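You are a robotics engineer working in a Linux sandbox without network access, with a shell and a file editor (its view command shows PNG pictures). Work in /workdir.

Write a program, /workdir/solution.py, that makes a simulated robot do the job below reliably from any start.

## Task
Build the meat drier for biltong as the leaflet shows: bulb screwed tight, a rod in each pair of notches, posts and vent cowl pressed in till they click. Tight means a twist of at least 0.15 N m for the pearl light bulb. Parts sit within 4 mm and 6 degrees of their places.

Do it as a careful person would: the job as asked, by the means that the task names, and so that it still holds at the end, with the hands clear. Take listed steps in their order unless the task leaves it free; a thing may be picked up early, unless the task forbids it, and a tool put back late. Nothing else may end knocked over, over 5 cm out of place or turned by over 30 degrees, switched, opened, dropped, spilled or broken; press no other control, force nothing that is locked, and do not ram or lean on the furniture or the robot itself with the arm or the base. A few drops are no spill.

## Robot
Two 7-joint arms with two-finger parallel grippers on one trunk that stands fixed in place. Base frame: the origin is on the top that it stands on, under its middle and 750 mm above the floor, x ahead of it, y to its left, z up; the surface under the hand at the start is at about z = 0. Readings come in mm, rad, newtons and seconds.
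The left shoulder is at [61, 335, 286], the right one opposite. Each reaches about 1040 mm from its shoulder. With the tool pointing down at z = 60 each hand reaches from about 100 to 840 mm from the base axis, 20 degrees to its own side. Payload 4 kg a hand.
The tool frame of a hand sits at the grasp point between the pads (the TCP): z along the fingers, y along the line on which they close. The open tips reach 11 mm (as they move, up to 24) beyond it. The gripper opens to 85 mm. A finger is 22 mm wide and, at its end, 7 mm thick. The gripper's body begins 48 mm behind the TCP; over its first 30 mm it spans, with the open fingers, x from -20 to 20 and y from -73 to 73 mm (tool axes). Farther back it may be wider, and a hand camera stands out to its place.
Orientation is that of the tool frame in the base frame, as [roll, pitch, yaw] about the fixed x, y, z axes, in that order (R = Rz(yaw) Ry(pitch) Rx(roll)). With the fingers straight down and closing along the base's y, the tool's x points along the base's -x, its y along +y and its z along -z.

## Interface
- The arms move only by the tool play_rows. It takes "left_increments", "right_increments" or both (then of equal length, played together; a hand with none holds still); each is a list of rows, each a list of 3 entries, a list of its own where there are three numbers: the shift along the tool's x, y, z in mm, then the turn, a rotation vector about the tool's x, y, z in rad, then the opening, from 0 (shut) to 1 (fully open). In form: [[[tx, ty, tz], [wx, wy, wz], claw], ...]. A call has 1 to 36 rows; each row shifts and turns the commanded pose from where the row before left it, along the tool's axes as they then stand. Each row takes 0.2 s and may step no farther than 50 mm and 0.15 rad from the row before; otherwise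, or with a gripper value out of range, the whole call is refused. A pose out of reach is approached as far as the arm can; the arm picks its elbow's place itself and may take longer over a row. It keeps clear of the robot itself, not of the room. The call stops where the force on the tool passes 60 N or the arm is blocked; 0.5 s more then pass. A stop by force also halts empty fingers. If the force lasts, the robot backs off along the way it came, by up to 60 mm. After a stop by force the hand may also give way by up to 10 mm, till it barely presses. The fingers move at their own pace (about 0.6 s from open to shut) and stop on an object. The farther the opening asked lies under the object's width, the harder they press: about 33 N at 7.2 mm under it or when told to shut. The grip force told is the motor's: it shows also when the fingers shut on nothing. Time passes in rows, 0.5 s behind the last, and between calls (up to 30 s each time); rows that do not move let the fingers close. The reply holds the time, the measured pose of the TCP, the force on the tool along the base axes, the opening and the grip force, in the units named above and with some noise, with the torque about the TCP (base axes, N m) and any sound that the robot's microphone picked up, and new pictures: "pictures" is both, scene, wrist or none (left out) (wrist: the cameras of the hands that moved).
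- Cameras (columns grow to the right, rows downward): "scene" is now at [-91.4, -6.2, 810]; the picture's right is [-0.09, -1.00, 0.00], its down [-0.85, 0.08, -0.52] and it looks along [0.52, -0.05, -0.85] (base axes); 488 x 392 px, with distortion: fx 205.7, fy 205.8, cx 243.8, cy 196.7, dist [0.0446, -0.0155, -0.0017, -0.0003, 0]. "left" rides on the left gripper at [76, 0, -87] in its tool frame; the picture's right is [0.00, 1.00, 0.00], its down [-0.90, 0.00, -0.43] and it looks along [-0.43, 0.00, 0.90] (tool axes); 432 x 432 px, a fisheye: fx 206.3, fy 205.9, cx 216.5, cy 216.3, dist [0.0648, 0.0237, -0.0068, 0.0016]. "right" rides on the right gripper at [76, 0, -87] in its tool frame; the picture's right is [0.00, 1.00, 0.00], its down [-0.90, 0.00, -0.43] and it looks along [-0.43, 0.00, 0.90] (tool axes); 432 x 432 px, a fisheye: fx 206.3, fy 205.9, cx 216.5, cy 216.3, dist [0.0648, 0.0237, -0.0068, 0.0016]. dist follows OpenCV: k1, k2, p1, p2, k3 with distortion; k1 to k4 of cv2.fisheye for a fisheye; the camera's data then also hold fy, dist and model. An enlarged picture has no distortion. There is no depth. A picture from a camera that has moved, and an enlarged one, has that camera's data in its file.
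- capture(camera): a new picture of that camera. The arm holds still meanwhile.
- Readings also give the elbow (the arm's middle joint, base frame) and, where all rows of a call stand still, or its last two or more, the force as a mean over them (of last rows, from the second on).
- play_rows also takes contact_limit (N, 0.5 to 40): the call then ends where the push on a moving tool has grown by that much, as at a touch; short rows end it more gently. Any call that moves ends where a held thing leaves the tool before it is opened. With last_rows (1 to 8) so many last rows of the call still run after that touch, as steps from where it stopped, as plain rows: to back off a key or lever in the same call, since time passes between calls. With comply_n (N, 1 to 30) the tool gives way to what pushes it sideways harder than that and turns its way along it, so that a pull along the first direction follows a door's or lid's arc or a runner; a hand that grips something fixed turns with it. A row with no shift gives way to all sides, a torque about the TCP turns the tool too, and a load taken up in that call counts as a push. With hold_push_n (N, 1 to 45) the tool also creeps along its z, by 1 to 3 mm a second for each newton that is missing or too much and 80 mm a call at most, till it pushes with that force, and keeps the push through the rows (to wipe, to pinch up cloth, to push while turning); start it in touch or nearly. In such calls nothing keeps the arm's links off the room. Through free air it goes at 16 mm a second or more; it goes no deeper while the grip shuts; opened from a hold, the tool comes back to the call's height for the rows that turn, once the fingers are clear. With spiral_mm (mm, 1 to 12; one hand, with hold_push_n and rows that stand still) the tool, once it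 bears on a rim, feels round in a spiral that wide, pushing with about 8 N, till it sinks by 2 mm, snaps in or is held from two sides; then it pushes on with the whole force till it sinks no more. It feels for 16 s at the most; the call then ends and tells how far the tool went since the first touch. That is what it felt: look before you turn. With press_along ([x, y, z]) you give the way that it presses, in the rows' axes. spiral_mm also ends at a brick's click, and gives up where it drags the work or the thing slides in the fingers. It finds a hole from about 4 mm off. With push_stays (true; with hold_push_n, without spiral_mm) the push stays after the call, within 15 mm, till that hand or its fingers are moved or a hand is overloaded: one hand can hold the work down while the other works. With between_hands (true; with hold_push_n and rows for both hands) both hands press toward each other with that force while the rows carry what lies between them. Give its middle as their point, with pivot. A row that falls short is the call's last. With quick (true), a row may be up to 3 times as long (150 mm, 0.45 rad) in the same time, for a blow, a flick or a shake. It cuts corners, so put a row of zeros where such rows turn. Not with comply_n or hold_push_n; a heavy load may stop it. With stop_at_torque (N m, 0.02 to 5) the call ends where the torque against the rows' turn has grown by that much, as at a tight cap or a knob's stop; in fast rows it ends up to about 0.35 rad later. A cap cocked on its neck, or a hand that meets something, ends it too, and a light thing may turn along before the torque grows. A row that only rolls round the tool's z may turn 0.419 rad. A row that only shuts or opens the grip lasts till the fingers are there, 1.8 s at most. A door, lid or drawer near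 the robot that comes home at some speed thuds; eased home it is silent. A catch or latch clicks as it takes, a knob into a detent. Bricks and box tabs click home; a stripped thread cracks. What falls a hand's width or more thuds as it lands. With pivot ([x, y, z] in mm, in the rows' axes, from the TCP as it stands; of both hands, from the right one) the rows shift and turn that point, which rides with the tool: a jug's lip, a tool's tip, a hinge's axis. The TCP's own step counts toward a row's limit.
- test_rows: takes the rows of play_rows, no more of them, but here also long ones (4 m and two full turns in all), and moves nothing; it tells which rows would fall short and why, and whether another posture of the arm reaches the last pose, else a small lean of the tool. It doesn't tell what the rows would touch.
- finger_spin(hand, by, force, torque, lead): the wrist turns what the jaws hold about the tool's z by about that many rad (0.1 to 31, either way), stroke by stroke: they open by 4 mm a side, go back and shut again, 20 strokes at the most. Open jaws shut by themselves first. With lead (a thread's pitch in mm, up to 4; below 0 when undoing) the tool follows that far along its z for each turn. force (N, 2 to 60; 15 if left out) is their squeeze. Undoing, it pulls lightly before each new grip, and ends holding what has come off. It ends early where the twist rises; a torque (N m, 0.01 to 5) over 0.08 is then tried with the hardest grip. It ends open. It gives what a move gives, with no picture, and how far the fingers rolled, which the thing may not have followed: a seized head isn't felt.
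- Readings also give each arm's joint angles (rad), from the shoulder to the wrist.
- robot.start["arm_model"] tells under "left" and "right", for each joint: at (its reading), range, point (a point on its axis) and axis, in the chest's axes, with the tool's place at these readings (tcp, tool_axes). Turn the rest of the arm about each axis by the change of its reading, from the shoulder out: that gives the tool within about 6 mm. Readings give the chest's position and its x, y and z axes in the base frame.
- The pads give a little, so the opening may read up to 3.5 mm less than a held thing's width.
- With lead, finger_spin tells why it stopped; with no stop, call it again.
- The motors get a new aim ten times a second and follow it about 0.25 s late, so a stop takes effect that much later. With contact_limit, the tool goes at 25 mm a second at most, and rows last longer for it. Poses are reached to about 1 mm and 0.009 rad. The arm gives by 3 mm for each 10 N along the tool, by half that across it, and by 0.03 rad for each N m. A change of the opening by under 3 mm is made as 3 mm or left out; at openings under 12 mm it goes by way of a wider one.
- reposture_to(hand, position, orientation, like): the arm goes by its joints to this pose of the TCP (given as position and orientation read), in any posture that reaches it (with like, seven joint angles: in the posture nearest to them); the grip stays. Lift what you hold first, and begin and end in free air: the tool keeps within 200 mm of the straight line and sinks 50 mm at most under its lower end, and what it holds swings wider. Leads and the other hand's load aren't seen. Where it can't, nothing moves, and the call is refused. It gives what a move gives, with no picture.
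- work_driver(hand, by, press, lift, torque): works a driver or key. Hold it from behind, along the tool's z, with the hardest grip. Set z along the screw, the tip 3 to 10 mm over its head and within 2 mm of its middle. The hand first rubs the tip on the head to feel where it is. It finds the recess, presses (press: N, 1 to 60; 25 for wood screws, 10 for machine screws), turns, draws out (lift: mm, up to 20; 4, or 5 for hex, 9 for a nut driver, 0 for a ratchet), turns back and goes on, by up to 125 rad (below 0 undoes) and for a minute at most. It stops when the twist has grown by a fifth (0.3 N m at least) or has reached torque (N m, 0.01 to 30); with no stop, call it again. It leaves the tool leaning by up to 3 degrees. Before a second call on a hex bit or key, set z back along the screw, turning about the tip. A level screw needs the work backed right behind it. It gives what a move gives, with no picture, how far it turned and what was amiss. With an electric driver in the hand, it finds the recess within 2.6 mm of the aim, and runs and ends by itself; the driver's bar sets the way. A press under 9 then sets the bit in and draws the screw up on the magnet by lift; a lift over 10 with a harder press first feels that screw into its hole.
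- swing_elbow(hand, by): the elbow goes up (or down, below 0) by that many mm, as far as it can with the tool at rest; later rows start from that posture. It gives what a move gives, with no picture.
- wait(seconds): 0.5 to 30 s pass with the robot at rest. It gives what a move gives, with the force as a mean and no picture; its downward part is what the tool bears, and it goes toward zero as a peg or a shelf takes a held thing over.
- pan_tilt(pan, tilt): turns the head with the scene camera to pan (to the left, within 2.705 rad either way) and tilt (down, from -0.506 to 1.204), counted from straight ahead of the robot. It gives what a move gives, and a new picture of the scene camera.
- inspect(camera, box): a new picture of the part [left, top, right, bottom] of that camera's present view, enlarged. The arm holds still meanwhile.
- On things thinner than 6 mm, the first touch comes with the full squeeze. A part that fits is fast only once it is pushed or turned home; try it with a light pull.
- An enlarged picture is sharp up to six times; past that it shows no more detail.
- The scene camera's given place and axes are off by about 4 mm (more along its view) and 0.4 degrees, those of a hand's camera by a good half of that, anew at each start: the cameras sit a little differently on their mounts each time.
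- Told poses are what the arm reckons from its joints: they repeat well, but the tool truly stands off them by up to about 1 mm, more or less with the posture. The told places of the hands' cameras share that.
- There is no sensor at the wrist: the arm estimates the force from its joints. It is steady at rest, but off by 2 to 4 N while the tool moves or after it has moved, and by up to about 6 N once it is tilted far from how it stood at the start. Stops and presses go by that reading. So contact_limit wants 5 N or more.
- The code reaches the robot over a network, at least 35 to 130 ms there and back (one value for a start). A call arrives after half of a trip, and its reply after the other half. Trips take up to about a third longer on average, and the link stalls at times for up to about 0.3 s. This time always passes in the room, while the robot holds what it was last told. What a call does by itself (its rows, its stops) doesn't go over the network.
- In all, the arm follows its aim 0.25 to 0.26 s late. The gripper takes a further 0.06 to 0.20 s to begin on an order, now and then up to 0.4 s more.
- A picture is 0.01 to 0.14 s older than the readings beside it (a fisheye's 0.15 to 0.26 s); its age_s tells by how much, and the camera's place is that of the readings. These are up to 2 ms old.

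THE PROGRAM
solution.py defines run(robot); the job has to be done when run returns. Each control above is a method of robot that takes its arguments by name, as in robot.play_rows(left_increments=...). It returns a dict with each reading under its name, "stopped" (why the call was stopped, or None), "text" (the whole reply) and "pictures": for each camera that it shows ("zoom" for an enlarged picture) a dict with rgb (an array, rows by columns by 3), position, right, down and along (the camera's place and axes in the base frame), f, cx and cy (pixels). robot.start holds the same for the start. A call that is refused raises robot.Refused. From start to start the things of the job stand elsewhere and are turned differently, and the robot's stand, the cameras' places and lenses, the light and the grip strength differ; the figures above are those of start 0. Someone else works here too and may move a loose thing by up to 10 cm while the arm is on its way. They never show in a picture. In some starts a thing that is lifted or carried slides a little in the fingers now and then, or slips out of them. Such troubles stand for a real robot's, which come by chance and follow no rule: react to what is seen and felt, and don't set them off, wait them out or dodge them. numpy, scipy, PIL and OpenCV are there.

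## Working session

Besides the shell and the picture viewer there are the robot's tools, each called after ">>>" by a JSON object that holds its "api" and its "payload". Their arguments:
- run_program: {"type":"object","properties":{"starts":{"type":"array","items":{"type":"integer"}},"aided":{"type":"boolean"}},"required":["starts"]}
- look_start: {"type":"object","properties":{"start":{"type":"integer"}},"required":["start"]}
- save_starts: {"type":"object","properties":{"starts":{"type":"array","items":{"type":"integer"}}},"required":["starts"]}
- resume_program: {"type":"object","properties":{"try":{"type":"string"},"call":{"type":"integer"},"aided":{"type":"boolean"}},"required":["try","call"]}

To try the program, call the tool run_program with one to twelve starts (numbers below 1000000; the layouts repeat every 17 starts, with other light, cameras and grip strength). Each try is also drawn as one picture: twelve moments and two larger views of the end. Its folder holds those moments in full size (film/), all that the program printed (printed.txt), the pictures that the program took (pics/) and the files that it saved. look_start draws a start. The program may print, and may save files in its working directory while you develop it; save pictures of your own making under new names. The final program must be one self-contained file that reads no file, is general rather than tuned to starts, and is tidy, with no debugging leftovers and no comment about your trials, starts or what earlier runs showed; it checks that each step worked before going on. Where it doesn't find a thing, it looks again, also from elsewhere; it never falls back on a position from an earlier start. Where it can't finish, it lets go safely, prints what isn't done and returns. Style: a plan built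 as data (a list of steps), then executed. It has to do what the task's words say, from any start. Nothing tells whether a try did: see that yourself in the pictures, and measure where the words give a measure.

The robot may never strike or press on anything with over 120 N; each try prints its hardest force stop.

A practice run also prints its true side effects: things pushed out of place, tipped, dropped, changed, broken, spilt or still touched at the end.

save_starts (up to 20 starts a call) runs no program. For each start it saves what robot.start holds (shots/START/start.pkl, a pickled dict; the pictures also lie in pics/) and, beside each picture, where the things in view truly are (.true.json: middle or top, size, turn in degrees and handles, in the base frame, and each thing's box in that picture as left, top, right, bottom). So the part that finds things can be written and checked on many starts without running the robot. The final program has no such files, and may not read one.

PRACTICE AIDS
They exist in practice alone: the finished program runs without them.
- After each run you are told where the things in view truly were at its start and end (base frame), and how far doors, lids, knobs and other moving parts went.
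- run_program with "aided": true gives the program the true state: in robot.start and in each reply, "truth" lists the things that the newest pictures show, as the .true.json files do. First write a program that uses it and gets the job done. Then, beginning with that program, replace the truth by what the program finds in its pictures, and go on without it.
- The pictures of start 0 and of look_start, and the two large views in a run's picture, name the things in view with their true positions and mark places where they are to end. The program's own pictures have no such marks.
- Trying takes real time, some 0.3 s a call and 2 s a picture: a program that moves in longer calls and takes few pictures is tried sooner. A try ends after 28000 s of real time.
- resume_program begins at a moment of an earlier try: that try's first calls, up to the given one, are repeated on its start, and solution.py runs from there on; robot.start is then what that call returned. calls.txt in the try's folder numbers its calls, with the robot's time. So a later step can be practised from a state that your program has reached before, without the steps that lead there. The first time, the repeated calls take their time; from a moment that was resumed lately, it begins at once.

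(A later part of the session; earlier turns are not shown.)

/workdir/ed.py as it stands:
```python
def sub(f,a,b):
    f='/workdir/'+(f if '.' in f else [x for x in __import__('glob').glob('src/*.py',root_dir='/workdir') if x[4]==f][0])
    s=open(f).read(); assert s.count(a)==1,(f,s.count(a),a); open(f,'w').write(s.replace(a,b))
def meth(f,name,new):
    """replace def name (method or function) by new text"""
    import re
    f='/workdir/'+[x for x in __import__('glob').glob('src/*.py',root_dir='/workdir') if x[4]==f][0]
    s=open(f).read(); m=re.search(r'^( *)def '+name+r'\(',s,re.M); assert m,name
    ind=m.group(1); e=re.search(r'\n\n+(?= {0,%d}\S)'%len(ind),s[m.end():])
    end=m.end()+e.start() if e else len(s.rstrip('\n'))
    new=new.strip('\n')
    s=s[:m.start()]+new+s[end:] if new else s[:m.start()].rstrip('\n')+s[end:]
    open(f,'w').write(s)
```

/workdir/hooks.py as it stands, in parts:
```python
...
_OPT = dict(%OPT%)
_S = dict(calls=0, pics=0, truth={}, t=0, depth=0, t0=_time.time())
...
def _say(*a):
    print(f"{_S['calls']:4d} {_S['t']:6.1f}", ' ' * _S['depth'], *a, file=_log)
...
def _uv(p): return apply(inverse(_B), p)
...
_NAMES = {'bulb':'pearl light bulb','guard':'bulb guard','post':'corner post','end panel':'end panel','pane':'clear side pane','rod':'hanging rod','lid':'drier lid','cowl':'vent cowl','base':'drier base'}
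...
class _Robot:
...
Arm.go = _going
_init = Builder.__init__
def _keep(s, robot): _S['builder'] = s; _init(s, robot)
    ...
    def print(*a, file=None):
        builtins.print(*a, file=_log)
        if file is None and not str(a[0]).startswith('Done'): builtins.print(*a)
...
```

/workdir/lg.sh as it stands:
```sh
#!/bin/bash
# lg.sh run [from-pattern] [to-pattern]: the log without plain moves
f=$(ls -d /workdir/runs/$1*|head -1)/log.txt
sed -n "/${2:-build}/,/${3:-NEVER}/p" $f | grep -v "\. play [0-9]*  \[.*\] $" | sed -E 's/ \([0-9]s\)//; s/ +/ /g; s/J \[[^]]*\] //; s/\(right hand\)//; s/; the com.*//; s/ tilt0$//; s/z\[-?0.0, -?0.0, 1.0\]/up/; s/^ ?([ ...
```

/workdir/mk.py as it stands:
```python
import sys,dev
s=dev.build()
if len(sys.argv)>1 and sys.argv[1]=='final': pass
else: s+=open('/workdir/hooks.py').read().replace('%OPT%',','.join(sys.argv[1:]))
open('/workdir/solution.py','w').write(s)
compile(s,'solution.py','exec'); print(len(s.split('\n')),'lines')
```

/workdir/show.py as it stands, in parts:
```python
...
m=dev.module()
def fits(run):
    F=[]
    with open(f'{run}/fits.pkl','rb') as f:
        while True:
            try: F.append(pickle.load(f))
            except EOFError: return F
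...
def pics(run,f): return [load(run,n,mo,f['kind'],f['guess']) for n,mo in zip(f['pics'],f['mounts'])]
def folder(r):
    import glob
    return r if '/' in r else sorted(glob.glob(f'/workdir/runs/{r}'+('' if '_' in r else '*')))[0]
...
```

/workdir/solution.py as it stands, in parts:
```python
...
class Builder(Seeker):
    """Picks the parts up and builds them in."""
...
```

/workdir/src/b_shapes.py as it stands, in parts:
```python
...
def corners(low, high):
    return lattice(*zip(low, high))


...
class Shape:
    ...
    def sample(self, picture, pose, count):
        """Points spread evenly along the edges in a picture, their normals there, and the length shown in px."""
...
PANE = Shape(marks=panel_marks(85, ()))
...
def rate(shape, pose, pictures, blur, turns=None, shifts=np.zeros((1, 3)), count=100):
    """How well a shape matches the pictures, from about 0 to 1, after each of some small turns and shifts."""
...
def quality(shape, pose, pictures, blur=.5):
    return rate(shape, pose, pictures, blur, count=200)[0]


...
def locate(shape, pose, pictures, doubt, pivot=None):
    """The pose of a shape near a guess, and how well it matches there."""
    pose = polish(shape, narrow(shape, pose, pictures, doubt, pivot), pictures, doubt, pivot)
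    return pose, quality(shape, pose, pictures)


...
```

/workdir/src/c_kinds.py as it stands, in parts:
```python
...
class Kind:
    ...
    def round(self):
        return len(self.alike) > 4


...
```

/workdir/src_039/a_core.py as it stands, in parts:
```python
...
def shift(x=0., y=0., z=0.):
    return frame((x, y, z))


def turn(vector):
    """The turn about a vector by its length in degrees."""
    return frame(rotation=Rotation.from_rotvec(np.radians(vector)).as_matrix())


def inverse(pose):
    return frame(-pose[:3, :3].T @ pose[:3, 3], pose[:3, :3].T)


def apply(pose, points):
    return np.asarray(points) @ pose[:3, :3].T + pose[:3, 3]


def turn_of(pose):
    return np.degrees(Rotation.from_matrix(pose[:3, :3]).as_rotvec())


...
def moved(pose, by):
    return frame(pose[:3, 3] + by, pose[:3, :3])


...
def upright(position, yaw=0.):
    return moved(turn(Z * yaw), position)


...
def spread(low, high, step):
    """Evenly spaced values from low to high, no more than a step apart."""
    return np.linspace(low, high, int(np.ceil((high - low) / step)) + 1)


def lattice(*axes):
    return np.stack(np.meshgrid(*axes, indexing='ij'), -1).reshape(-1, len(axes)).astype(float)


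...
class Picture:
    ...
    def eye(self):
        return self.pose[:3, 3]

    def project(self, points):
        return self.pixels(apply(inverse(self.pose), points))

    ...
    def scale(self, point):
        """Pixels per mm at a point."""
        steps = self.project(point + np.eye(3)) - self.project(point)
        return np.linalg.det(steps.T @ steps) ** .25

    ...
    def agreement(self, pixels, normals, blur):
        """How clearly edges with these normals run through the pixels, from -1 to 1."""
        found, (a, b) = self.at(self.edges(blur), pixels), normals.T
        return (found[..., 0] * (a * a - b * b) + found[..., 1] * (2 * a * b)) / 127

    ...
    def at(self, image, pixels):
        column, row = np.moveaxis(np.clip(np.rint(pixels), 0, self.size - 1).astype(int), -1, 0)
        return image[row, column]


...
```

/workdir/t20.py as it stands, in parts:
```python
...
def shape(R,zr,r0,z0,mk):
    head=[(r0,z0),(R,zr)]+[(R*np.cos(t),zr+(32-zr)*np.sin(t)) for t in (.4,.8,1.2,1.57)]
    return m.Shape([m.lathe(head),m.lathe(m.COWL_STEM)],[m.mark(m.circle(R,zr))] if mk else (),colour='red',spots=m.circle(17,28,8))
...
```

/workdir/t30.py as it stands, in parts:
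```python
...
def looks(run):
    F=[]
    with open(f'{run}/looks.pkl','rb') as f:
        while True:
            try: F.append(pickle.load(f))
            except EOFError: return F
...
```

```bash
cd /workdir && python3 - <<'E'
from ed import *
sub('hooks.py',"_init = Builder.__init__","""if _OPT.get('chunk'):
    _rows = _Robot.__getattr__
    def _play(s, right_increments=None, **k):
        f = _rows(s, 'play_rows'); b = _S.get('builder')
        if not (b and b.held and k.get('contact_limit') in (10, 15)): return f(right_increments=right_increments, **k)
        n = _OPT['chunk']
        for i in range(0, len(right_increments), n):
            r = f(right_increments=right_increments[i:i + n], pictures='scene', **k)
            for t in r.get('truth', []):
                if t['name'] == _NAMES[b.held.kind.name] and np.linalg.norm((np.array(t['centre']) - r['right_position'])[:2]) < 90:
                    _say('   TRUE', _uv(t['centre']), {a: v for a, v in t.items() if a not in ('name', 'centre', 'box', 'size', 'handles')})
            if r['stopped']: break
        return r
    _Robot.play_rows = _play
_init = Builder.__init__""")
E
python3 mk.py chunk=36 until=10 "resume='/workdir/runs/040_start100/state09.pkl'" && echo "
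_ins=Builder.insert
def _stop(*a): raise Lost('x')
Builder.insert=_stop; Builder.clear_off=lambda s:None" >> solution.py
```

```text
1859 lines
```

>>> {"api": "resume_program", "payload": {"try": "040_start100", "call": 412, "aided": true}}

```text
start 100: the program ran to its end; ended at 885 s after 55 calls; force stops 0; side effects: ww drier pane2 is still touched; picture: runs/041_start100/film.png
truly, at the start (base frame, mm): bulb guard middle [587.0, -359.0, 59.0], turned 55.0 degrees; end panel middle [285.0, 19.0, 111.0], turned 135.0 degrees; clear side pane middle [203.0, 101.0, 111.0], turned 135.0 degrees; end panel middle [246.0, 58.0, 111.0], turned 135.0 degrees; clear side pane middle [161.0, 143.0, 111.0], turned 135.0 degrees; hanging rod middle [527.0, -52.0, 28.0], turned 135.0 degrees; hanging rod middle [557.0, -22.0, 28.0], turned 135.0 degrees; hanging rod middle [587.0, 7.0, 28.0], turned 135.0 degrees; drier lid middle [757.0, -226.0, 29.0], turned -36.0 degrees; pearl light bulb middle [654.0, -438.0, 31.0], turned -154.0 degrees; corner post middle [410.0, 156.0, 121.0], turned 135.0 degrees; corner post middle [370.0, 195.0, 121.0], turned 135.0 degrees; corner post middle [331.0, 235.0, 121.0], turned 135.0 degrees; corner post middle [291.0, 274.0, 121.0], turned 135.0 degrees; vent cowl middle [752.0, -473.0, 22.0], turned 139.0 degrees; meat drier leaflet middle [418.0, -460.0, 133.0], turned 131.0 degrees
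truly, at the end (base frame, mm): bulb guard middle [439.0, -141.0, 87.0], turned 56.0 degrees; end panel middle [375.0, -76.0, 139.0], turned 135.0 degrees; clear side pane middle [395.0, -183.0, 139.0], turned 45.0 degrees; end panel middle [503.0, -204.0, 139.0], turned 135.0 degrees; clear side pane middle [499.0, -114.0, 379.0], turned -135.0 degrees; hanging rod middle [527.0, -52.0, 28.0], turned 135.0 degrees; hanging rod middle [557.0, -22.0, 28.0], turned 135.0 degrees; hanging rod middle [587.0, 7.0, 28.0], turned 135.0 degrees; drier lid middle [757.0, -226.0, 29.0], turned -36.0 degrees; pearl light bulb middle [439.0, -141.0, 83.0], turned -103.0 degrees; corner post middle [545.0, -162.0, 131.0], turned 135.0 degrees; corner post middle [460.0, -247.0, 131.0], turned 135.0 degrees; corner post middle [417.0, -35.0, 131.0], turned 135.0 degrees; corner post middle [332.0, -119.0, 131.0], turned 135.0 degrees; vent cowl middle [752.0, -473.0, 22.0], turned 139.0 degrees; drier base middle [439.0, -141.0, 40.0], turned 135.0 degrees
Stopped, because x. Not done: slide in clear pane 2
real 421s cpu 9s calls 467 pics 35 mem 187
```

```bash
cd /workdir && ./lg.sh 041 "> bring" | grep "play\|check\|TRUE" | cut -c1-190 | head -24
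```

```text
424 . play 3 {'pictures': 'scene', 'cl': 10} [396. 59.8 207.3] w2.9 F [0, 0, -3] 
424 TRUE [397.8 60. 141. ] {'yaw': 135.0, 'tilt': 2, 'foot_top_z': [42.0, 240.0]}
428 < look_at_grip check_grip grip [ 0. -0.4 166. ] [ 0.1 -0. 0. ] ERR[ 0.2 -0.3 -0.7] tilt2
429 . play 36 {'pictures': 'scene', 'cl': 10} [370.9 21.1 209.7] w3.2 F [-1, 0, 1] stopped in row 23 : TOUCH
429 TRUE [346.2 23.9 132. ] {'yaw': -135.0, 'tilt': 19, 'foot_top_z': [11.0, 253.0]}
430 . play 3 {'pictures': 'scene', 'cl': 15} [379.2 32.3 212.9] w2.9 F [1, 0, -2] 
430 TRUE [353.3 32.4 136. ] {'yaw': -135.0, 'tilt': 18, 'foot_top_z': [15.0, 256.0]}
434 < look_at_grip check_grip SLID grip [ -2.8 0.5 184.2] [-0.2 -0.8 -0.3] ERR[25.6 0.3 -7.3] tilt18
435 . play 2 {'pictures': 'scene', 'cl': 10} [379.9 32.2 224.6] w2.9 F [0, 1, -3] 
435 TRUE [354. 33.1 147. ] {'yaw': -135.0, 'tilt': 18, 'foot_top_z': [27.0, 268.0]}
439 < look_at_grip check_grip grip [ -3.2 0.5 184.1] [-0.2 -0.9 -0.2] ERR[25.3 -0.7 -7.5] tilt18
440 . play 19 {'pictures': 'scene', 'cl': 10} [310.3 -38.5 212.1] w2.9 F [1, 0, -2] stopped in row 8 : TOUCH
440 TRUE [287.5 -37.6 134. ] {'yaw': -135.0, 'tilt': 21, 'foot_top_z': [11.0, 256.0]}
441 . play 4 {'pictures': 'scene', 'cl': 15} [323.1 -23.8 232.9] w2.9 F [1, 1, -2] 
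441 TRUE [299.5 -22.8 155. ] {'yaw': -135.0, 'tilt': 21, 'foot_top_z': [32.0, 277.0]}
445 < look_at_grip check_grip grip [ -1.8 0.7 188.2] [-0.3 -0.4 -0.3] ERR[ 23.5 -0.3 -10.3] tilt21
446 . play 14 {'pictures': 'scene', 'cl': 10} [227.5 -52.5 249.7] w2.9 F [0, 2, -2] 
446 TRUE [205.5 -51.8 171. ] {'yaw': -135.0, 'tilt': 21, 'foot_top_z': [48.0, 294.0]}
450 < look_at_grip check_grip SLID grip [ -2. -2.3 210.8] [ 0.6 -0.8 -0.3] ERR[ 24.9 2.4 -33. ] tilt21
451 . play 5 {'pictures': 'scene', 'cl': 10} [226.7 -52.5 277.2] w2.9 F [0, 0, -3] 
451 TRUE [203.4 -52.5 199. ] {'yaw': -135.0, 'tilt': 21, 'foot_top_z': [76.0, 321.0]}
455 < look_at_grip check_grip grip [ -1.9 -2.5 211.1] [ 0.7 -0.8 -0.4] ERR[ 24.4 1.2 -32.9] tilt21
456 . play 18 {'pictures': 'scene', 'cl': 10} [ 0.1 -30.3 258.9] w2.9 F [0, 0, -1] 
456 TRUE [-23.6 -30.5 180. ] {'yaw': -135.0, 'tilt': 21, 'foot_top_z': [58.0, 303.0]}
```

```bash
cd /workdir && python3 mk.py chunk=2 until=10 "resume='/workdir/runs/040_start100/state09.pkl'" && echo "
_hs=Builder.has_slid
def _stop(s,doubt=1):
    if doubt>1: raise Lost('x')
    return _hs(s,doubt)
Builder.has_slid=_stop; Builder.insert=lambda *a:_stop(0,2); Builder.clear_off=lambda s:None" >> solution.py
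```

```text
1859 lines
```

>>> {"api": "resume_program", "payload": {"try": "040_start100", "call": 412, "aided": true}}

```text
start 100: the program ran to its end; ended at 891 s after 67 calls; force stops 0; side effects: ww drier pane2 is still touched; picture: runs/042_start100/film.png
truly, at the start (base frame, mm): bulb guard middle [587.0, -359.0, 59.0], turned 55.0 degrees; end panel middle [285.0, 19.0, 111.0], turned 135.0 degrees; clear side pane middle [203.0, 101.0, 111.0], turned 135.0 degrees; end panel middle [246.0, 58.0, 111.0], turned 135.0 degrees; clear side pane middle [161.0, 143.0, 111.0], turned 135.0 degrees; hanging rod middle [527.0, -52.0, 28.0], turned 135.0 degrees; hanging rod middle [557.0, -22.0, 28.0], turned 135.0 degrees; hanging rod middle [587.0, 7.0, 28.0], turned 135.0 degrees; drier lid middle [757.0, -226.0, 29.0], turned -36.0 degrees; pearl light bulb middle [654.0, -438.0, 31.0], turned -154.0 degrees; corner post middle [410.0, 156.0, 121.0], turned 135.0 degrees; corner post middle [370.0, 195.0, 121.0], turned 135.0 degrees; corner post middle [331.0, 235.0, 121.0], turned 135.0 degrees; corner post middle [291.0, 274.0, 121.0], turned 135.0 degrees; vent cowl middle [752.0, -473.0, 22.0], turned 139.0 degrees; meat drier leaflet middle [418.0, -460.0, 133.0], turned 131.0 degrees
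truly, at the end (base frame, mm): bulb guard middle [439.0, -141.0, 87.0], turned 56.0 degrees; end panel middle [375.0, -76.0, 139.0], turned 135.0 degrees; clear side pane middle [395.0, -183.0, 139.0], turned 45.0 degrees; end panel middle [503.0, -204.0, 139.0], turned 135.0 degrees; clear side pane middle [479.0, -96.0, 342.0], turned -135.0 degrees; hanging rod middle [527.0, -52.0, 28.0], turned 135.0 degrees; hanging rod middle [557.0, -22.0, 28.0], turned 135.0 degrees; hanging rod middle [587.0, 7.0, 28.0], turned 135.0 degrees; drier lid middle [757.0, -226.0, 29.0], turned -36.0 degrees; corner post middle [545.0, -162.0, 131.0], turned 135.0 degrees; corner post middle [460.0, -247.0, 131.0], turned 135.0 degrees; corner post middle [417.0, -35.0, 131.0], turned 135.0 degrees; corner post middle [332.0, -119.0, 131.0], turned 135.0 degrees; vent cowl middle [752.0, -473.0, 22.0], turned 139.0 degrees; drier base middle [439.0, -141.0, 40.0], turned 135.0 degrees; drier board middle [484.0, -95.0, 18.0], turned 135.0 degrees
Stopped, because x. Not done: slide in clear pane 2
real 72s cpu 7s calls 479 pics 23 mem 185
```

```bash
cd /workdir && sed -n '/> bring/,$p' runs/042*/log.txt | grep "play\|TRUE" | sed -E "s/ +/ /g; s/\{'pictures.*10\}//; s/J \[[^]]*\] //; s/'//g" | cut -c1-110 | paste - - | sed -E 's/\t [0-9]+ [0-9.]+//' | head -20
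```

```text
 426 836.1 . play 2  [394.8 62.3 207.3] w2.9 F [1, 1, -4]  TRUE [397.1 60.7 141. ] {yaw: 135.0, tilt: 2, foot_top_z: [42.0, 240.0]}
 427 836.9 . play 1  [394.7 62.2 206.4] w2.9 F [1, 1, -4]  TRUE [397.1 60.7 140. ] {yaw: 135.0, tilt: 2, foot_top_z: [41.0, 239.0]}
 432 839.9 . play 2  [378.4 34.1 206. ] w2.9 F [0, -1, -2]  TRUE [380.1 32.4 140. ] {yaw: 135.0, tilt: 2, foot_top_z: [41.0, 239.0]}
 433 840.9 . play 2  [378.3 33.8 207.2] w2.9 F [2, 0, -2]  TRUE [380.8 31.7 141. ] {yaw: 141.0, tilt: 2, foot_top_z: [42.0, 240.0]}
 434 841.9 . play 2  [378.3 34.4 206. ] w2.9 F [1, 0, -1]  TRUE [380.1 32.4 140. ] {yaw: 152.0, tilt: 1, foot_top_z: [40.0, 240.0]}
 435 842.8 . play 2  [378.9 34.5 206.5] w2.9 F [0, 0, -2]  TRUE [381.6 32.4 141. ] {yaw: 163.0, tilt: 1, foot_top_z: [40.0, 241.0]}
 436 843.8 . play 2  [377.8 33.9 206.3] w2.9 F [0, 2, -1]  TRUE [380.1 32.4 140. ] {yaw: 174.0, tilt: 1, foot_top_z: [40.0, 241.0]}
 437 844.8 . play 2  [378.2 34.5 205.9] w2.9 F [-1, -1, -1]  TRUE [380.8 33.1 140. ] {yaw: -174.0, tilt: 1, foot_top_z: [40.0, 240.0]}
 438 845.8 . play 2  [378.1 34.4 206.6] w2.9 F [0, 1, -2]  TRUE [380.1 33.8 141. ] {yaw: -163.0, tilt: 1, foot_top_z: [41.0, 240.0]}
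 439 846.7 . play 2  [378.1 33.7 206.9] w2.9 F [1, 0, -2]  TRUE [380.1 32.4 141. ] {yaw: -152.0, tilt: 0, foot_top_z: [41.0, 240.0]}
 440 847.7 . play 2  [378.7 34. 206.8] w2.9 F [0, 1, -2]  TRUE [380.8 33.1 141. ] {yaw: -140.0, tilt: 0, foot_top_z: [42.0, 240.0]}
 441 848.6 . play 2  [378. 34.2 206.3] w2.9 F [-2, 0, -2]  TRUE [380.1 33.8 140. ] {yaw: -135.0, tilt: 0, foot_top_z: [41.0, 239.0]}
 442 850.8 . play 2  [349.9 6.1 206.1] w2.9 F [-1, 0, -2]  TRUE [351.9 5.5 140. ] {yaw: -135.0, tilt: 0, foot_top_z: [41.0, 239.0]}
 443 853.0 . play 2  [321.9 -22.8 206.4] w2.9 F [-1, 0, -2]  TRUE [323.6 -22.8 140. ] {yaw: -135.0, tilt: 0, foot_top_z: [41.0, 239.0]}
 444 854.9 . play 2  [310.6 -34. 189.6] w2.9 F [1, 0, -1]  TRUE [312.3 -34.1 124. ] {yaw: -135.0, tilt: 0, foot_top_z: [25.0, 223.0]}
 445 856.8 . play 2  [281.1 -45.3 189.8] w2.9 F [0, 1, -1]  TRUE [282.6 -45.4 124. ] {yaw: -135.0, tilt: 0, foot_top_z: [25.0, 223.0]}
 446 858.9 . play 2  [243.2 -45. 189.9] w2.9 F [-1, 1, -1]  TRUE [245.1 -44.7 124. ] {yaw: -135.0, tilt: 0, foot_top_z: [25.0, 223.0]}
 447 861.1 . play 2  [214.5 -73.3 189.9] w2.9 F [-2, 0, -2]  TRUE [216.1 -73.7 124. ] {yaw: -135.0, tilt: 0, foot_top_z: [25.0, 223.0]}
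 448 862.8 . play 2  [203. -73.5 200.4] w2.9 F [0, 1, -1]  TRUE [204.8 -73.7 134. ] {yaw: -135.0, tilt: 0, foot_top_z: [35.0, 233.0]}
 449 864.0 . play 2  [203.4 -73.5 210.9] w2.9 F [0, 2, -3]  TRUE [204.8 -73.7 145. ] {yaw: -135.0, tilt: 0, foot_top_z: [46.0, 244.0]}
```

```bash
cd /workdir && cat > t31.py <<'E'
import show,sys,pickle,numpy as np,glob,cv2
from show import m
from t30 import looks
np.set_printoptions(precision=2,suppress=True,linewidth=200)
K={k.name:k for k in m.__dict__.values() if isinstance(k,m.Kind)}
for run in sorted(glob.glob('runs/039*')+glob.glob('runs/040*'))[::2]:
    try: LL=looks(run)
    except: continue
    F=show.fits(run); n=0
    for L in LL:
        if L['kind']!='pane' or abs(L['new'][0,3])>3 or abs(L['new'][2,3]-165)>3: continue
        f=F[L['fit']]; p=[q for q in show.pics(run,f) if np.linalg.norm(q.eye-L['tool'][:3,3])>250][0]
        pose=L['tool']@L['new']; s=m.PANE.sample(p,pose,200)
        if s is None: continue
        px=p.project(m.apply(pose,s[0])); c=p.project(m.apply(pose,m.PANE.middle)); nn=s[1]*np.sign(((c-px)*s[1]).sum(1))[:,None]
        sm=cv2.GaussianBlur(p.rgb,(0,0),1.2); k=max(4,3*p.scale(pose[:3,3]))
        i,o=p.at(sm,px+nn*k),p.at(sm,px-nn*k)
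        w=np.ones(len(i))
        A=np.zeros((len(i)*3,4)); A[:,0]=o.ravel(); A[:,1:]=np.tile(np.eye(3),(len(i),1)); y=i.ravel(); w=np.ones(len(y))
        for _ in range(10):
            x=np.linalg.lstsq(A*w[:,None],y*w,rcond=None)[0]; r=y-A@x; w=1/np.sqrt(1+(r/3)**2)
        t=np.log((i[:,1]+10)/(i[:,0]+10))-np.log((o[:,1]+10)/(o[:,0]+10))
        n+=1
        if n in(1,3,4): print(run[5:],L['call'],'a%.2f'%x[0],'c',np.round(x[1:]/(1-x[0])),'res %.1f'%np.median(abs(r)),'tint',np.percentile(t,[10,30,50,70,90]),'out',np.round(np.median(o,0)),'scale %.1f'%p.scale(pose[:3,3]))
E
python3 t31.py
```

```text
039_start53 350 a0.02 c [54. 62. 65.] res 3.5 tint [-0.03  0.01  0.03  0.07  0.2 ] out [60. 66. 70.] scale 1.1
039_start53 361 a0.19 c [85. 80. 66.] res 4.7 tint [-0.15  0.01  0.07  0.13  0.21] out [66. 57. 45.] scale 1.0
039_start53 366 a0.27 c [88. 81. 68.] res 4.9 tint [-0.14 -0.    0.08  0.12  0.19] out [61. 54. 45.] scale 1.0
039_start55 367 a0.02 c [41. 44. 46.] res 2.8 tint [-0.07 -0.01  0.01  0.07  0.16] out [45. 47. 48.] scale 1.2
039_start55 378 a0.32 c [75. 64. 52.] res 4.7 tint [-0.17 -0.02  0.05  0.11  0.19] out [50. 43. 34.] scale 1.0
039_start55 383 a0.30 c [71. 61. 51.] res 5.1 tint [-0.15 -0.05  0.04  0.11  0.21] out [47. 42. 34.] scale 1.0
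039_start58 364 a0.04 c [58. 63. 64.] res 3.5 tint [-0.05  0.    0.02  0.08  0.23] out [64. 66. 69.] scale 1.2
039_start58 375 a0.50 c [108.  98.  79.] res 7.1 tint [-0.15 -0.03  0.07  0.12  0.2 ] out [59. 53. 43.] scale 1.0
039_start58 381 a0.30 c [88. 89. 87.] res 5.8 tint [-0.01  0.08  0.11  0.17  0.26] out [81. 71. 59.] scale 0.9
039_start63 354 a0.10 c [50. 54. 56.] res 2.8 tint [-0.03 -0.    0.03  0.09  0.2 ] out [57. 58. 58.] scale 1.1
039_start63 365 a0.07 c [88. 76. 63.] res 6.0 tint [-0.16 -0.    0.06  0.13  0.2 ] out [69. 57. 44.] scale 1.1
039_start63 370 a0.18 c [85. 76. 65.] res 4.2 tint [-0.14 -0.    0.08  0.13  0.22] out [63. 53. 42.] scale 1.0
040_start100 373 a0.08 c [52. 56. 55.] res 3.2 tint [-0.06 -0.    0.02  0.09  0.19] out [60. 61. 55.] scale 1.1
040_start100 384 a0.53 c [112.  92.  74.] res 5.6 tint [-0.16 -0.01  0.03  0.09  0.19] out [59. 53. 42.] scale 1.1
040_start100 389 a0.67 c [123. 110.  94.] res 5.0 tint [-0.09 -0.02  0.04  0.09  0.18] out [57. 50. 42.] scale 1.1
040_start102 350 a0.23 c [49. 52. 51.] res 2.9 tint [-0.05 -0.    0.02  0.09  0.21] out [58. 57. 53.] scale 1.1
040_start102 360 a0.34 c [69. 65. 56.] res 5.1 tint [-0.11 -0.05  0.04  0.13  0.18] out [67. 66. 65.] scale 1.0
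040_start102 366 a0.34 c [61. 62. 56.] res 5.2 tint [0.1  0.16 0.19 0.22 0.26] out [116.  81.  42.] scale 1.0
040_start104 357 a0.10 c [48. 53. 53.] res 2.7 tint [-0.04 -0.    0.03  0.08  0.17] out [54. 56. 54.] scale 1.1
040_start104 368 a0.17 c [88. 77. 61.] res 4.4 tint [-0.17  0.    0.05  0.1   0.18] out [62. 55. 42.] scale 1.1
040_start104 373 a0.24 c [91. 78. 63.] res 5.0 tint [-0.17 -0.01  0.04  0.1   0.18] out [61. 53. 42.] scale 1.1
040_start106 389 a0.13 c [54. 60. 62.] res 4.4 tint [-0.05 -0.    0.03  0.07  0.15] out [58. 61. 63.] scale 1.2
040_start106 399 a0.37 c [98. 87. 76.] res 6.8 tint [-0.15  0.01  0.07  0.13  0.21] out [61. 53. 44.] scale 1.0
040_start106 404 a0.31 c [97. 83. 71.] res 6.1 tint [-0.16 -0.03  0.05  0.11  0.2 ] out [59. 52. 45.] scale 1.0
```

```bash
cd /workdir && cat > t32.py <<'E'
import show,sys,pickle,numpy as np,glob,cv2,time
from show import m
from t30 import looks
np.set_printoptions(precision=1,suppress=True,linewidth=200)
K={k.name:k for k in m.__dict__.values() if isinstance(k,m.Kind)}
def search(kind,tool,first,pics,keep=6):
    pivot=tool@m.shift(0,0,8); P=[];S=[]
    sh=m.lattice(m.spread(-60,60,4),[0],m.spread(-12,56,4)); sh0=sh.mean(0)
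    for pitch in m.spread(-36,36,3):
        sw=pivot@m.turn(m.Y*pitch); pose=sw@m.inverse(pivot)@tool@first
        w=sh@sw[:3,:3].T
        S.append(m.rate(kind.shape,pose,pics,1.5,shifts=w,count=80)); P+=[m.moved(pose,x) for x in w]
    S=np.concatenate(S); P=np.array(P); cs=m.corners(kind.body.min(0),kind.body.max(0))
    C=cs@P[:,:3,:3].transpose(0,2,1)+P[:,None,:3,3]
    res=[]
    for _ in range(keep):
        i=S.argmax(); res.append(m.locate(kind.shape,P[i],pics,(2.5,.4,2.5,.2,1.2,.2),tool@m.shift(0,0,8)@m.shift(0,0,60))+(S[i],))
        S[np.linalg.norm(C-C[i],axis=2).max(1)<16]=-1
    return res
def dist(kind,a,b): return np.linalg.norm(m.apply(a,kind.body)-m.apply(b,kind.body),axis=1).max()
if __name__=='__main__':
  for run in sum((sorted(glob.glob(f'runs/{a}*')) for a in sys.argv[2:]),[]):
    LL=looks(run); F=show.fits(run); out=[]
    for L in LL:
        if L['kind']!=sys.argv[1]: continue
        kind=K[L['kind']]; pics=show.pics(run,F[L['fit']]); t=time.time()
        res=search(kind,L['tool'],m.inverse(kind.grasps[0]),pics); old=L['tool']@L['new']; q0=m.quality(kind.shape,old,pics)
        i=int(np.argmax([r[1] for r in res])); far=[r[1] for r in res if dist(kind,r[0],old)>12]
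        d=dist(kind,res[i][0],old)
        out.append(f"{q0*100:.0f}/{max(far,default=0)*100:.0f}"+(f"({L['call']}:{i} d{d:.0f} r{m.turn_of(m.inverse(L['tool'])@res[i][0]@kind.grasps[0])[1]:.0f})" if d>12 and res[i][1]>q0 else ''))
    print(run[5:],' '.join(out),'%.1fs'%(time.time()-t) if out else '',flush=True)
E
(python3 t32.py pane 040 041 > o1.txt &  python3 t32.py pane 039 > o2.txt; wait); cat o1.txt o2.txt
```

```text
040_start100 56/48 70/58 64/60 60/60 61/50 55/51 51/45 27/45(434:0 d42 r18) 30/50(440:0 d43 r19) 44/58(446:2 d50 r19) 36/57(452:2 d65 r20) 31/57(460:3 d68 r21) 25/30(471:2 d77 r23) 26/29(482:1 d83 r29) 25/42(493:0 d188 r-33) 25/52(505:2 d89 r1) 25/60(515:0 d101 r-1) 21/51(521:1 d118 r-1) 17/47(526:0 d106 r-1) 23/37(531:4 d133 r-12) 1.2s
040_start101 47/40 57/47 64/54 61/46 61/45 40/30 51/32 58/36 54/39 55/34 2.0s
040_start102 52/47 44/35 62/54 59/45 59/50 50/50 70/55 62/62 60/45 60/54 2.2s
040_start103 48/43 67/52 73/60 57/45 58/51 44/36 17/47(416:1 d66 r20) 32/51(422:0 d64 r21) 34/50(428:0 d56 r21) 20/32(433:2 d120 r-20) 32/47(438:0 d30 r1) 31/39(444:0 d123 r-35) 37/45(451:3 d110 r-28) 41/47(461:2 d96 r-25) 41/49(472:1 d104 r-25) 42/48(485:4 d107 r-27) 42/48(497:3 d122 r-28) 35/44(508:3 d121 r-30) 1.1s
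040_start104 48/34 57/51 66/57 68/55 61/45 58/53 42/32 40/33 58/44 53/41 50/40 1.9s
039_start53 47/37 70/54 69/34 69/60 56/40 59/49 36/37(405:0 d20 r6) 29/30 55/42 56/32 47/37 62/45 2.1s
039_start54 53/38 67/45 72/60 71/61 55/39 55/53 44/43 41/27 60/42 49/38 56/39 2.1s
039_start55 49/40 60/42 59/55 60/52 55/42 59/43 45/41 47/40 50/39 52/29 53/41 54/45 1.9s
039_start57 46/32 64/46 68/50 66/61 57/44 54/51 44/32 39/36 58/37 45/40 53/47 1.9s
039_start58 56/46 67/57 64/54 57/45 55/52 52/44 45/37 58/48 59/36 48/33 58/39 2.0s
039_start60 49/38 65/48 66/57 66/55 60/44 57/51 47/41 38/32 62/42 55/35 55/38 1.9s
039_start63 49/31 59/56 65/59 70/62 59/45 58/53 46/40 38/28 59/34 53/46 59/41 1.9s
039_start66 52/37 67/49 67/43 71/43 58/51 55/51 45/41 39/26 58/46 55/46 61/42 1.9sTraceback (most recent call last):
  File "/workdir/t32.py", line 23, in <module>
    LL=looks(run); F=show.fits(run); out=[]
  File "/workdir/t30.py", line 6, in looks
    with open(f'{run}/looks.pkl','rb') as f:
         ~~~~^^^^^^^^^^^^^^^^^^^^^^^^^
FileNotFoundError: [Errno 2] No such file or directory: 'runs/040_start105/looks.pkl'
```

```bash
cd /workdir && cat > t33.py <<'E'
from t32 import *
def ev(shape,pose,pics,tool,base=.15):
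    total=0; w=0
    for p in pics:
        s=shape.sample(p,pose,300)
        if s is None: continue
        pts,n,length=m.apply(pose,s[0]),s[1],s[2]; px=p.project(pts); sc=p.scale(pts.mean(0))
        sens=sum((((p.project(pts+tool[:3,k])-px)*n).sum(1)/sc)**2 for k in (0,2))
        match=p.agreement(px,n,.5*sc); ww=np.minimum(sens/.16,1)
        total+=(ww*(match-base)).mean()*length; w+=ww.mean()*length
    return total,total/(w+50)+base
def search2(kind,tool,first,pics,keep=8):
    scene=[p for p in pics if np.linalg.norm(p.eye-tool[:3,3])>250]
    pivot=tool@m.shift(0,0,8); P=[];S=[]
    sh=m.lattice(m.spread(-60,60,3),[0],m.spread(-12,57,3))
    for pitch in m.spread(-40,40,2):
        sw=pivot@m.turn(m.Y*pitch); pose=sw@m.inverse(pivot)@tool@first
        w=sh@sw[:3,:3].T
        S.append(m.rate(kind.shape,pose,scene,1.2,shifts=w,count=120)); P+=[m.moved(pose,x) for x in w]
    S=np.concatenate(S); P=np.array(P); cs=m.corners(kind.body.min(0),kind.body.max(0))
    C=cs@P[:,:3,:3].transpose(0,2,1)+P[:,None,:3,3]
    res=[]
    for _ in range(keep):
        i=S.argmax(); res.append(m.locate(kind.shape,P[i],pics,(2,.4,2,.2,1,.2),tool@m.shift(0,0,8)@m.shift(0,0,60))+(S[i],))
        S[np.linalg.norm(C-C[i],axis=2).max(1)<16]=-1
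    return res
if __name__=='__main__':
  for run in sum((sorted(glob.glob(f'runs/{a}*')) for a in sys.argv[2:]),[]):
    try: LL=looks(run)
    except: continue
    F=show.fits(run); out=[]
    for L in LL:
        if L['kind']!=sys.argv[1]: continue
        kind=K[L['kind']]; pics=show.pics(run,F[L['fit']]); t=time.time()
        res=search2(kind,L['tool'],m.inverse(kind.grasps[0]),pics); old=L['tool']@L['new']; q0=ev(kind.shape,old,pics,L['tool'])[0]
        res=[(r[0],ev(kind.shape,r[0],pics,L['tool'])[0]) for r in res]
        i=int(np.argmax([r[1] for r in res])); far=[r[1] for r in res if dist(kind,r[0],old)>12]
        d=dist(kind,res[i][0],old)
        out.append(f"{q0:.0f}/{max(far,default=0):.0f}"+(f"({L['call']}:{i} d{d:.0f} r{m.turn_of(m.inverse(L['tool'])@res[i][0]@kind.grasps[0])[1]:.0f})" if d>12 and res[i][1]>q0 else ''))
    print(run[5:],' '.join(out),'%.1fs'%(time.time()-t) if out else '',flush=True)
E
(python3 t33.py pane 040_start10[0-4] 041 > o1.txt &  python3 t33.py pane 039_start5 > o2.txt; wait); cat o1.txt o2.txt
```

```text
040_start100 209/91 280/155 333/278 335/291 332/212 300/328(402:0 d37 r-1) 97/36 -35/314(434:0 d42 r18) 10/326(440:0 d43 r19) 16/254(446:2 d50 r19) -108/409(452:0 d67 r21) -194/409(460:0 d65 r20) -260/392(471:0 d80 r6) -279/394(482:2 d90 r5) -142/395(493:0 d87 r4) -203/388(505:3 d93 r2) -185/381(515:0 d101 r-1) -25/307(521:0 d48 r15) -34/157(526:1 d106 r-1) -5/17(531:0 d37 r24) 1.8s
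040_start101 244/160 272/195 333/292 368/307 406/373 108/62 343/89 314/17 407/221 378/105 2.4s
040_start102 231/145 274/91 344/112 394/199 406/132 106/85 293/156 359/311 335/309 372/246 2.5s
040_start103 219/122 308/174 329/271 349/170 369/401(385:0 d33 r0) 91/72 -139/377(416:0 d66 r20) 184/412(422:0 d64 r21) 105/406(428:0 d56 r21) -104/308(433:0 d57 r21) -35/317(438:5 d75 r21) -201/390(444:0 d76 r21) -232/382(451:0 d77 r21) -122/401(461:0 d84 r23) -170/435(472:0 d92 r26) -205/411(485:0 d85 r25) -196/408(497:0 d87 r26) -222/428(508:0 d84 r26) 1.5s
040_start104 230/123 244/144 313/271 320/283 366/212 241/285(386:1 d30 r1) 86/83 260/164 247/32 339/115 145/77 2.1s
041_start100 97/60 -128/340(434:1 d67 r17) -108/390(439:0 d68 r17) 30/414(445:0 d43 r-3) -119/328(450:0 d88 r20) -245/408(455:0 d86 r20) -162/320(460:1 d82 r19) -128/290(466:0 d85 r19) 1.4s
039_start53 233/96 250/157 282/298 292/273 352/299 305/322 31/83(405:2 d22 r-1) 41/116 256/12 265/48 387/256 421/150 2.5s
039_start54 232/51 268/160 306/280 320/290 312/277 371/324 103/94 269/75 306/58 382/174 343/123 2.8s
039_start55 251/146 344/168 365/271 378/306 400/274 543/368 168/50 352/31 374/28 379/40 439/253 567/101 2.4s
039_start57 213/156 257/155 329/263 300/287 333/288 317/307 118/47 250/67 312/77 349/251 194/357(443:5 d15 r-2) 2.4s
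039_start58 243/135 294/201 372/320 365/350 408/368 123/36 334/185 302/5 329/59 370/216 396/95 2.4s
```

```bash
cd /workdir && grep -v "\. play\|POST\|PANE\|END_P\|ROD" runs/040_start105/log.txt | sed -E 's/ +/ /g' | grep -i "detect\|BULB\|build\|seek\|RING" | cut -c1-130 | head -50; python3 -c "
import numpy as np
print(np.array([[-.7071,.7071],[-.7071,-.7071]])@(np.array([305,-260])-[484.7,-94.9]))"
```

```text
 27 32.5 < detect base 1 [-4.1 66.9 37. ] z[0.0, 0.0, 1.0] h-0.1 (5s)
 35 57.9 < detect leaflet 1 [-251. 249. 2.4] z[0.0, 0.0, 1.0] h-0.2 (30s)
 35 57.9 < detect lid 1 [-316.5 -102.3 11.4] z[-0.0, 0.01, 1.0] h-192.3 (6s)
 35 57.9 < detect guard 1 [-324.6 78.1 10.8] z[0.01, 0.0, 1.0] h-135.8 (3s)
 35 57.9 < detect cowl 1 [-412.4 111.2 12.8] z[0.01, 0.01, 1.0] h-133.9 (4s)
 35 57.9 < fit #23 BULB q0.70 [ 17.2 234.3 22.6] z[0.65, -0.72, 0.25] h-45.0 (0s)
 35 57.9 < fit #24 BULB q0.31 [-1.7 60.3 82.3] z[0.7, -0.71, 0.01] h31.4 (0s)
 35 57.9 < fit #25 BULB q0.30 [-56.8 189.6 27.1] z[0.03, -0.93, 0.37] h-102.0 (0s)
 35 57.9 < fit #26 BULB q0.44 [ 15.8 223.9 46.9] z[-0.05, -0.18, 0.98] h-134.0 (0s)
 35 57.9 < fit #27 BULB q0.29 [-325. 192.2 50.1] z[-0.06, 0.15, 0.99] h-135.0 (0s)
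 35 57.9 < fit #28 BULB q0.36 [ -2.1 58.3 109. ] z[0.02, -0.16, 0.99] h-135.4 (0s)
 35 57.9 < detect bulb 1 [ 17.2 234.3 22.6] z[0.65, -0.72, 0.25] h-47.7 (7s)
 35 57.9 < fit #29 RING q0.87 [-186.3 125.5 15.4] z[0.0, 0.0, 1.0] h-136.3 (0s)
 35 57.9 < fit #30 RING q0.53 [-310. -93.5 41.6] z[-0.0, 0.0, 1.0] h-136.7 (0s)
 35 57.9 < fit #31 RING q0.45 [-424.6 110.5 12.5] z[0.0, 0.0, 1.0] h-135.1 (0s)
 35 57.9 < detect ring 1 [-186.3 125.5 15.4] z[0.0, 0.0, 1.0] h-136.3 (2s)
 44 101.6 > build ==================== 0 screw in the bulb real 303s
 48 116.3 < fit #54 BULB q0.40 [ 17.2 235.6 23.3] z[0.68, -0.68, 0.29] h-52.9 (0s)
 49 116.3 > seek bulb
 55 126.1 < fit #58 BULB q0.59 [ 17.2 234.6 24.4] z[0.67, -0.7, 0.26] h-42.4 (0s)
 55 126.1 < fit #59 BULB q0.21 [-10. 86.4 83.1] z[0.7, 0.7, 0.15] h36.3 (0s)
 55 126.1 < fit #60 BULB q0.20 [-57.9 330. 22.9] z[-0.38, 0.92, 0.12] h-220.6 (0s)
 55 126.1 < fit #61 BULB q0.25 [-4.6 83.8 85.7] z[0.01, 0.15, 0.99] h-135.6 (0s)
 55 126.1 < fit #62 BULB q0.19 [-59. 211.6 51.6] z[0.12, -0.02, 0.99] h-134.2 (0s)
 55 126.1 < detect bulb 1 [ 17.2 234.6 24.4] z[0.67, -0.7, 0.26] h-46.2 (2s)
 59 134.1 < fit #63 BULB q0.41 [ 16.7 235.5 23. ] z[0.67, -0.68, 0.3] h-60.4 (0s)
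 59 134.1 < fit #64 BULB q0.41 [ 16.5 235.4 23.5] z[0.66, -0.68, 0.31] h-58.2 (0s)
 69 155.4 < fit #65 BULB q0.55 [ 15.5 236.2 25.8] z[-0.98, 0.05, 0.22] h-161.9 (0s)
 69 155.4 < fit #66 BULB q0.26 [-3.6 66.4 83.1] z[0.67, 0.73, 0.15] h40.8 (0s)
 69 155.4 < fit #67 BULB q0.33 [-316.1 249. 20. ] z[-0.9, 0.43, 0.04] h-150.1 (0s)
 69 155.4 < fit #68 BULB q0.38 [-301.4 238.4 41.8] z[-0.18, 0.11, 0.98] h-134.9 (0s)
 69 155.4 < fit #69 BULB q0.34 [-297. 179.1 51.2] z[-0.15, -0.18, 0.97] h-133.1 (0s)
 69 155.4 < detect bulb 1 [ 15.5 236.2 25.8] z[-0.98, 0.05, 0.22] h-182.8 (3s)
 73 171.4 < fit #70 BULB q0.27 [ 17.2 236.7 26.8] z[-0.97, 0.13, 0.23] h-186.8 (0s)
 73 171.4 < fit #71 BULB q0.25 [ 18. 236.1 23.5] z[-0.95, 0.06, 0.29] h-185.3 (0s)
 93 187.4 < fit #72 BULB q0.70 [ 18.8 234.1 23.8] z[0.65, -0.72, 0.25] h-32.0 (0s)
 93 187.4 < fit #73 BULB q0.36 [-1.1 60.3 81. ] z[0.7, -0.71, 0.04] h16.3 (0s)
 93 187.4 < fit #74 BULB q0.32 [-55.9 190.4 23.4] z[-0.1, -0.97, 0.23] h-98.5 (0s)
 93 187.4 < detect bulb 1 [ 18.8 234.1 23.8] z[0.65, -0.72, 0.25] h-47.9 (5s)
 97 201.5 < fit #75 BULB q0.47 [ 17.4 235.5 22.9] z[0.66, -0.7, 0.27] h-50.1 (0s)
 97 201.5 < fit #76 BULB q0.47 [ 17.4 235.6 23. ] z[0.66, -0.7, 0.27] h-46.4 (0s)
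 117 217.5 < fit #77 BULB q0.70 [ 17.9 234.2 25.1] z[0.65, -0.72, 0.24] h-33.5 (0s)
 117 217.5 < fit #78 BULB q0.28 [-1.7 59.9 86.5] z[-1.0, -0.03, 0.05] h-231.6 (0s)
 117 217.5 < fit #79 BULB q0.28 [-56.9 190.9 22.6] z[-0.09, -0.96, 0.26] h-91.9 (0s)
 117 217.5 < fit #80 BULB q0.53 [ 16.4 225.5 45.3] z[-0.07, -0.19, 0.98] h-135.3 (0s)
 117 217.5 < fit #81 BULB q0.35 [ -2.2 58.8 103.9] z[-0.08, -0.12, 0.99] h-133.9 (0s)
 117 217.5 < fit #82 BULB q0.21 [-325.2 196.3 45.6] z[0.04, 0.22, 0.98] h-138.0 (0s)
 117 217.5 < detect bulb 2 [ 17.9 234.2 25.1] z[0.65, -0.72, 0.24] h-48.1 (9s)
 121 234.8 < fit #83 BULB q0.38 [ 17.1 235.5 24. ] z[0.67, -0.67, 0.31] h-61.3 (0s)
 121 234.8 < fit #84 BULB q0.38 [ 17.3 235.6 23.7] z[0.67, -0.67, 0.31] h-51.9 (0s)
[ 10.32366 243.80808]
```

>>> {"api": "look_start", "payload": {"start": 105}}

```text
t: 0.0
left_position: [439.4, 135.1, 325.6]
left_orientation: [3.141, 0.0, -3.142]
left_wrist_force: [0.0, 0.0, 0.0]
left_moment: [0.0, 0.0, 0.0]
left_grip_width: 85.3
left_grip_force: 0.1
left_joint angles: [0.044, 0.342, -0.613, 1.449, 0.197, 1.414, 2.482]
left_elbow: [198.0, 331.0, 682.9]
right_position: [453.0, -300.5, 287.2]
right_orientation: [-3.136, 0.003, 3.141]
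right_wrist_force: [0.0, 0.0, 0.0]
right_moment: [0.0, 0.0, 0.0]
right_grip_width: 85.3
right_grip_force: 0.1
right_joint angles: [-0.798, 0.696, -1.548, 1.637, 0.703, 1.508, 2.342]
right_elbow: [237.0, -528.1, 612.8]
chest position: [0.1, -0.0, 285.6]
chest axes: [[1.0, 0.0004, 0.0], [-0.0004, 1.0, 0.0], [0.0, 0.0, 1.0]]
head pan, tilt: [-0.105, 1.089]
pictures: runs/043_start105/pics/000_scene.png, runs/043_start105/pics/000_right.png, runs/043_start105/pics/000_left.png
```

```bash
cd /workdir && python3 show.py 040_start105 54 75
```

```text
(no output)
```

View /workdir/v/a.png

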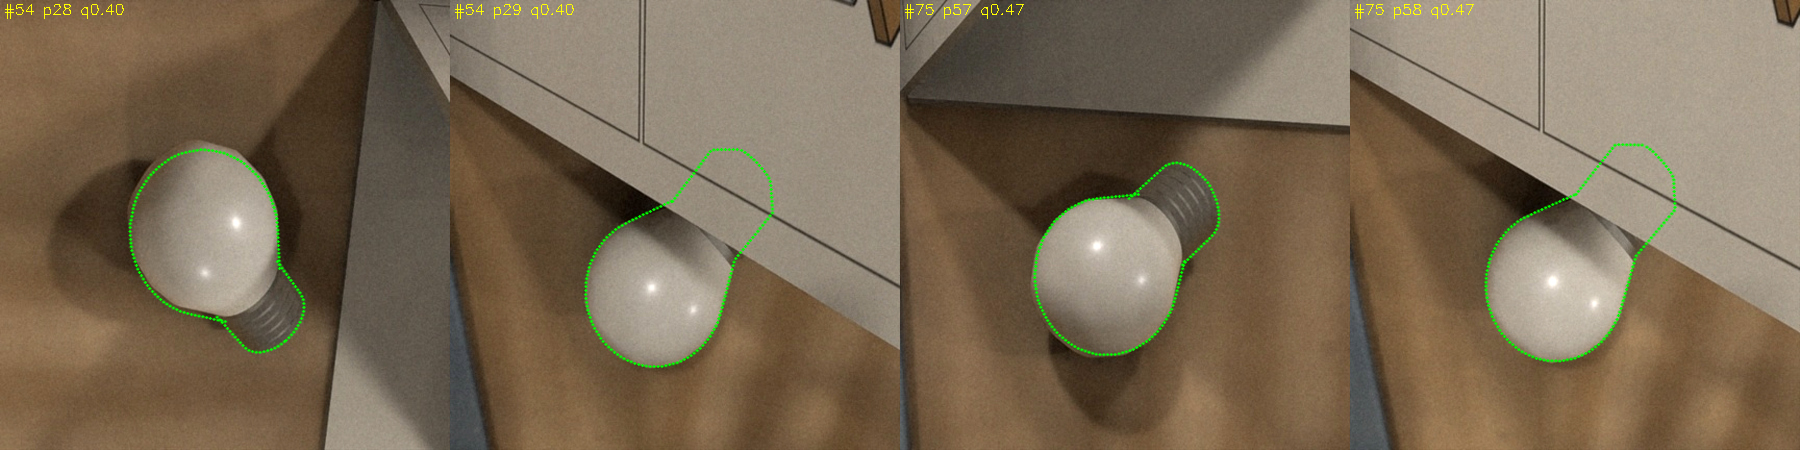

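```bash
cd /workdir && grep "calibrate\|sight_in" runs/040_start105/log.txt | cut -c1-150; cat > t34.py <<'E'
from show import *
np.set_printoptions(precision=1,suppress=True)
run=folder('040_start105'); F=fits(run); I=m.inverse(m.upright((484.7,-94.9,0),135))
for n in (54,63,75,83):
    f=F[n]; P=pics(run,f); lf=[t[1] for t in P[0].things if t[0]=='leaflet'][0]
    for p in P: p.boxes=p.boxes+[(lf@m.shift(0,.5,134.5)@m.turn(m.X*60),np.array([210,151,1]))]
    for S in ([P[0]],[P[1]],P):
        pose,q=m.locate(m.BULB,f['guess'],S,f['doubt']); print(n,len(S),'q%.2f'%q,m.apply(I,pose[:3,3]),(I@pose)[:3,2]*10,[round(m.quality(m.BULB,pose,[p]),2) for p in P], [round(p.scale(pose[:3,3]),1) for p in S],m.apply(I,S[0].eye))
E
python3 t34.py
```

```text
  35   57.9  < calibrate [-0.13, 3.51, -1.94, 0.0, 0.05, -0.32] [-2.2 65.8 40. ] z[0.0, 0.0, 1.0] h-0.1 (0s)
  39   97.2  < calibrate [-0.77, 0.93, -4.0, -0.45, 0.04, -0.22] [-1.4 65.7 40. ] z[0.0, 0.0, 1.0] h-0.1 (0s)
  44  101.6  < sight_in [-1.73, 2.79, 2.16, 0.23, -0.55, 0.38] (0s)
54 1 q0.58 [ 17.4 233.8  22.3] [ 6.7 -7.1  2.2] [np.float64(0.58), np.float64(0.2)] [np.float64(3.3)] [ 86.  200.2 258.1]
54 1 q0.71 [ 17.8 235.8  22.2] [ 6.9 -6.9  2.3] [np.float64(0.22), np.float64(0.71)] [np.float64(3.0)] [-105.8  201.3  242.8]
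54 2 q0.52 [ 17.2 235.7  23.2] [ 6.8 -6.8  2.9] [np.float64(0.34), np.float64(0.69)] [np.float64(3.3), np.float64(3.1)] [ 86.  200.2 258.1]
63 1 q0.56 [ 17.6 233.7  23.6] [ 6.7 -7.1  2.3] [np.float64(0.56), np.float64(0.29)] [np.float64(3.2)] [ 82.9 200.8 260.5]
63 1 q0.72 [ 17.4 235.6  22. ] [ 6.7 -6.9  2.6] [np.float64(0.28), np.float64(0.72)] [np.float64(3.0)] [-107.1  202.2  244.1]
63 2 q0.55 [ 16.6 235.5  23.2] [ 6.7 -6.8  3. ] [np.float64(0.39), np.float64(0.69)] [np.float64(3.2), np.float64(3.1)] [ 82.9 200.8 260.5]
75 1 q0.57 [ 18.3 234.5  23.2] [ 6.7 -7.1  2.2] [np.float64(0.57), np.float64(0.38)] [np.float64(3.2)] [ 85.9 200.5 260.6]
75 1 q0.73 [ 18.1 235.8  21.9] [ 6.7 -7.   2.6] [np.float64(0.36), np.float64(0.73)] [np.float64(3.1)] [-104.   200.9  243.8]
75 2 q0.60 [ 17.4 235.6  23. ] [ 6.6 -7.   2.7] [np.float64(0.47), np.float64(0.7)] [np.float64(3.2), np.float64(3.1)] [ 85.9 200.5 260.6]
83 1 q0.57 [ 17.6 233.7  23.1] [ 6.7 -7.1  2.2] [np.float64(0.57), np.float64(0.18)] [np.float64(3.3)] [ 85.9 199.7 261.1]
83 1 q0.72 [ 18.3 235.8  22.1] [ 6.9 -6.9  2.2] [np.float64(0.19), np.float64(0.72)] [np.float64(3.0)] [-105.6  200.9  245.4]
83 2 q0.52 [ 17.2 235.6  23.9] [ 6.7 -6.7  3.1] [np.float64(0.34), np.float64(0.69)] [np.float64(3.2), np.float64(3.0)] [ 85.9 199.7 261.1]
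```

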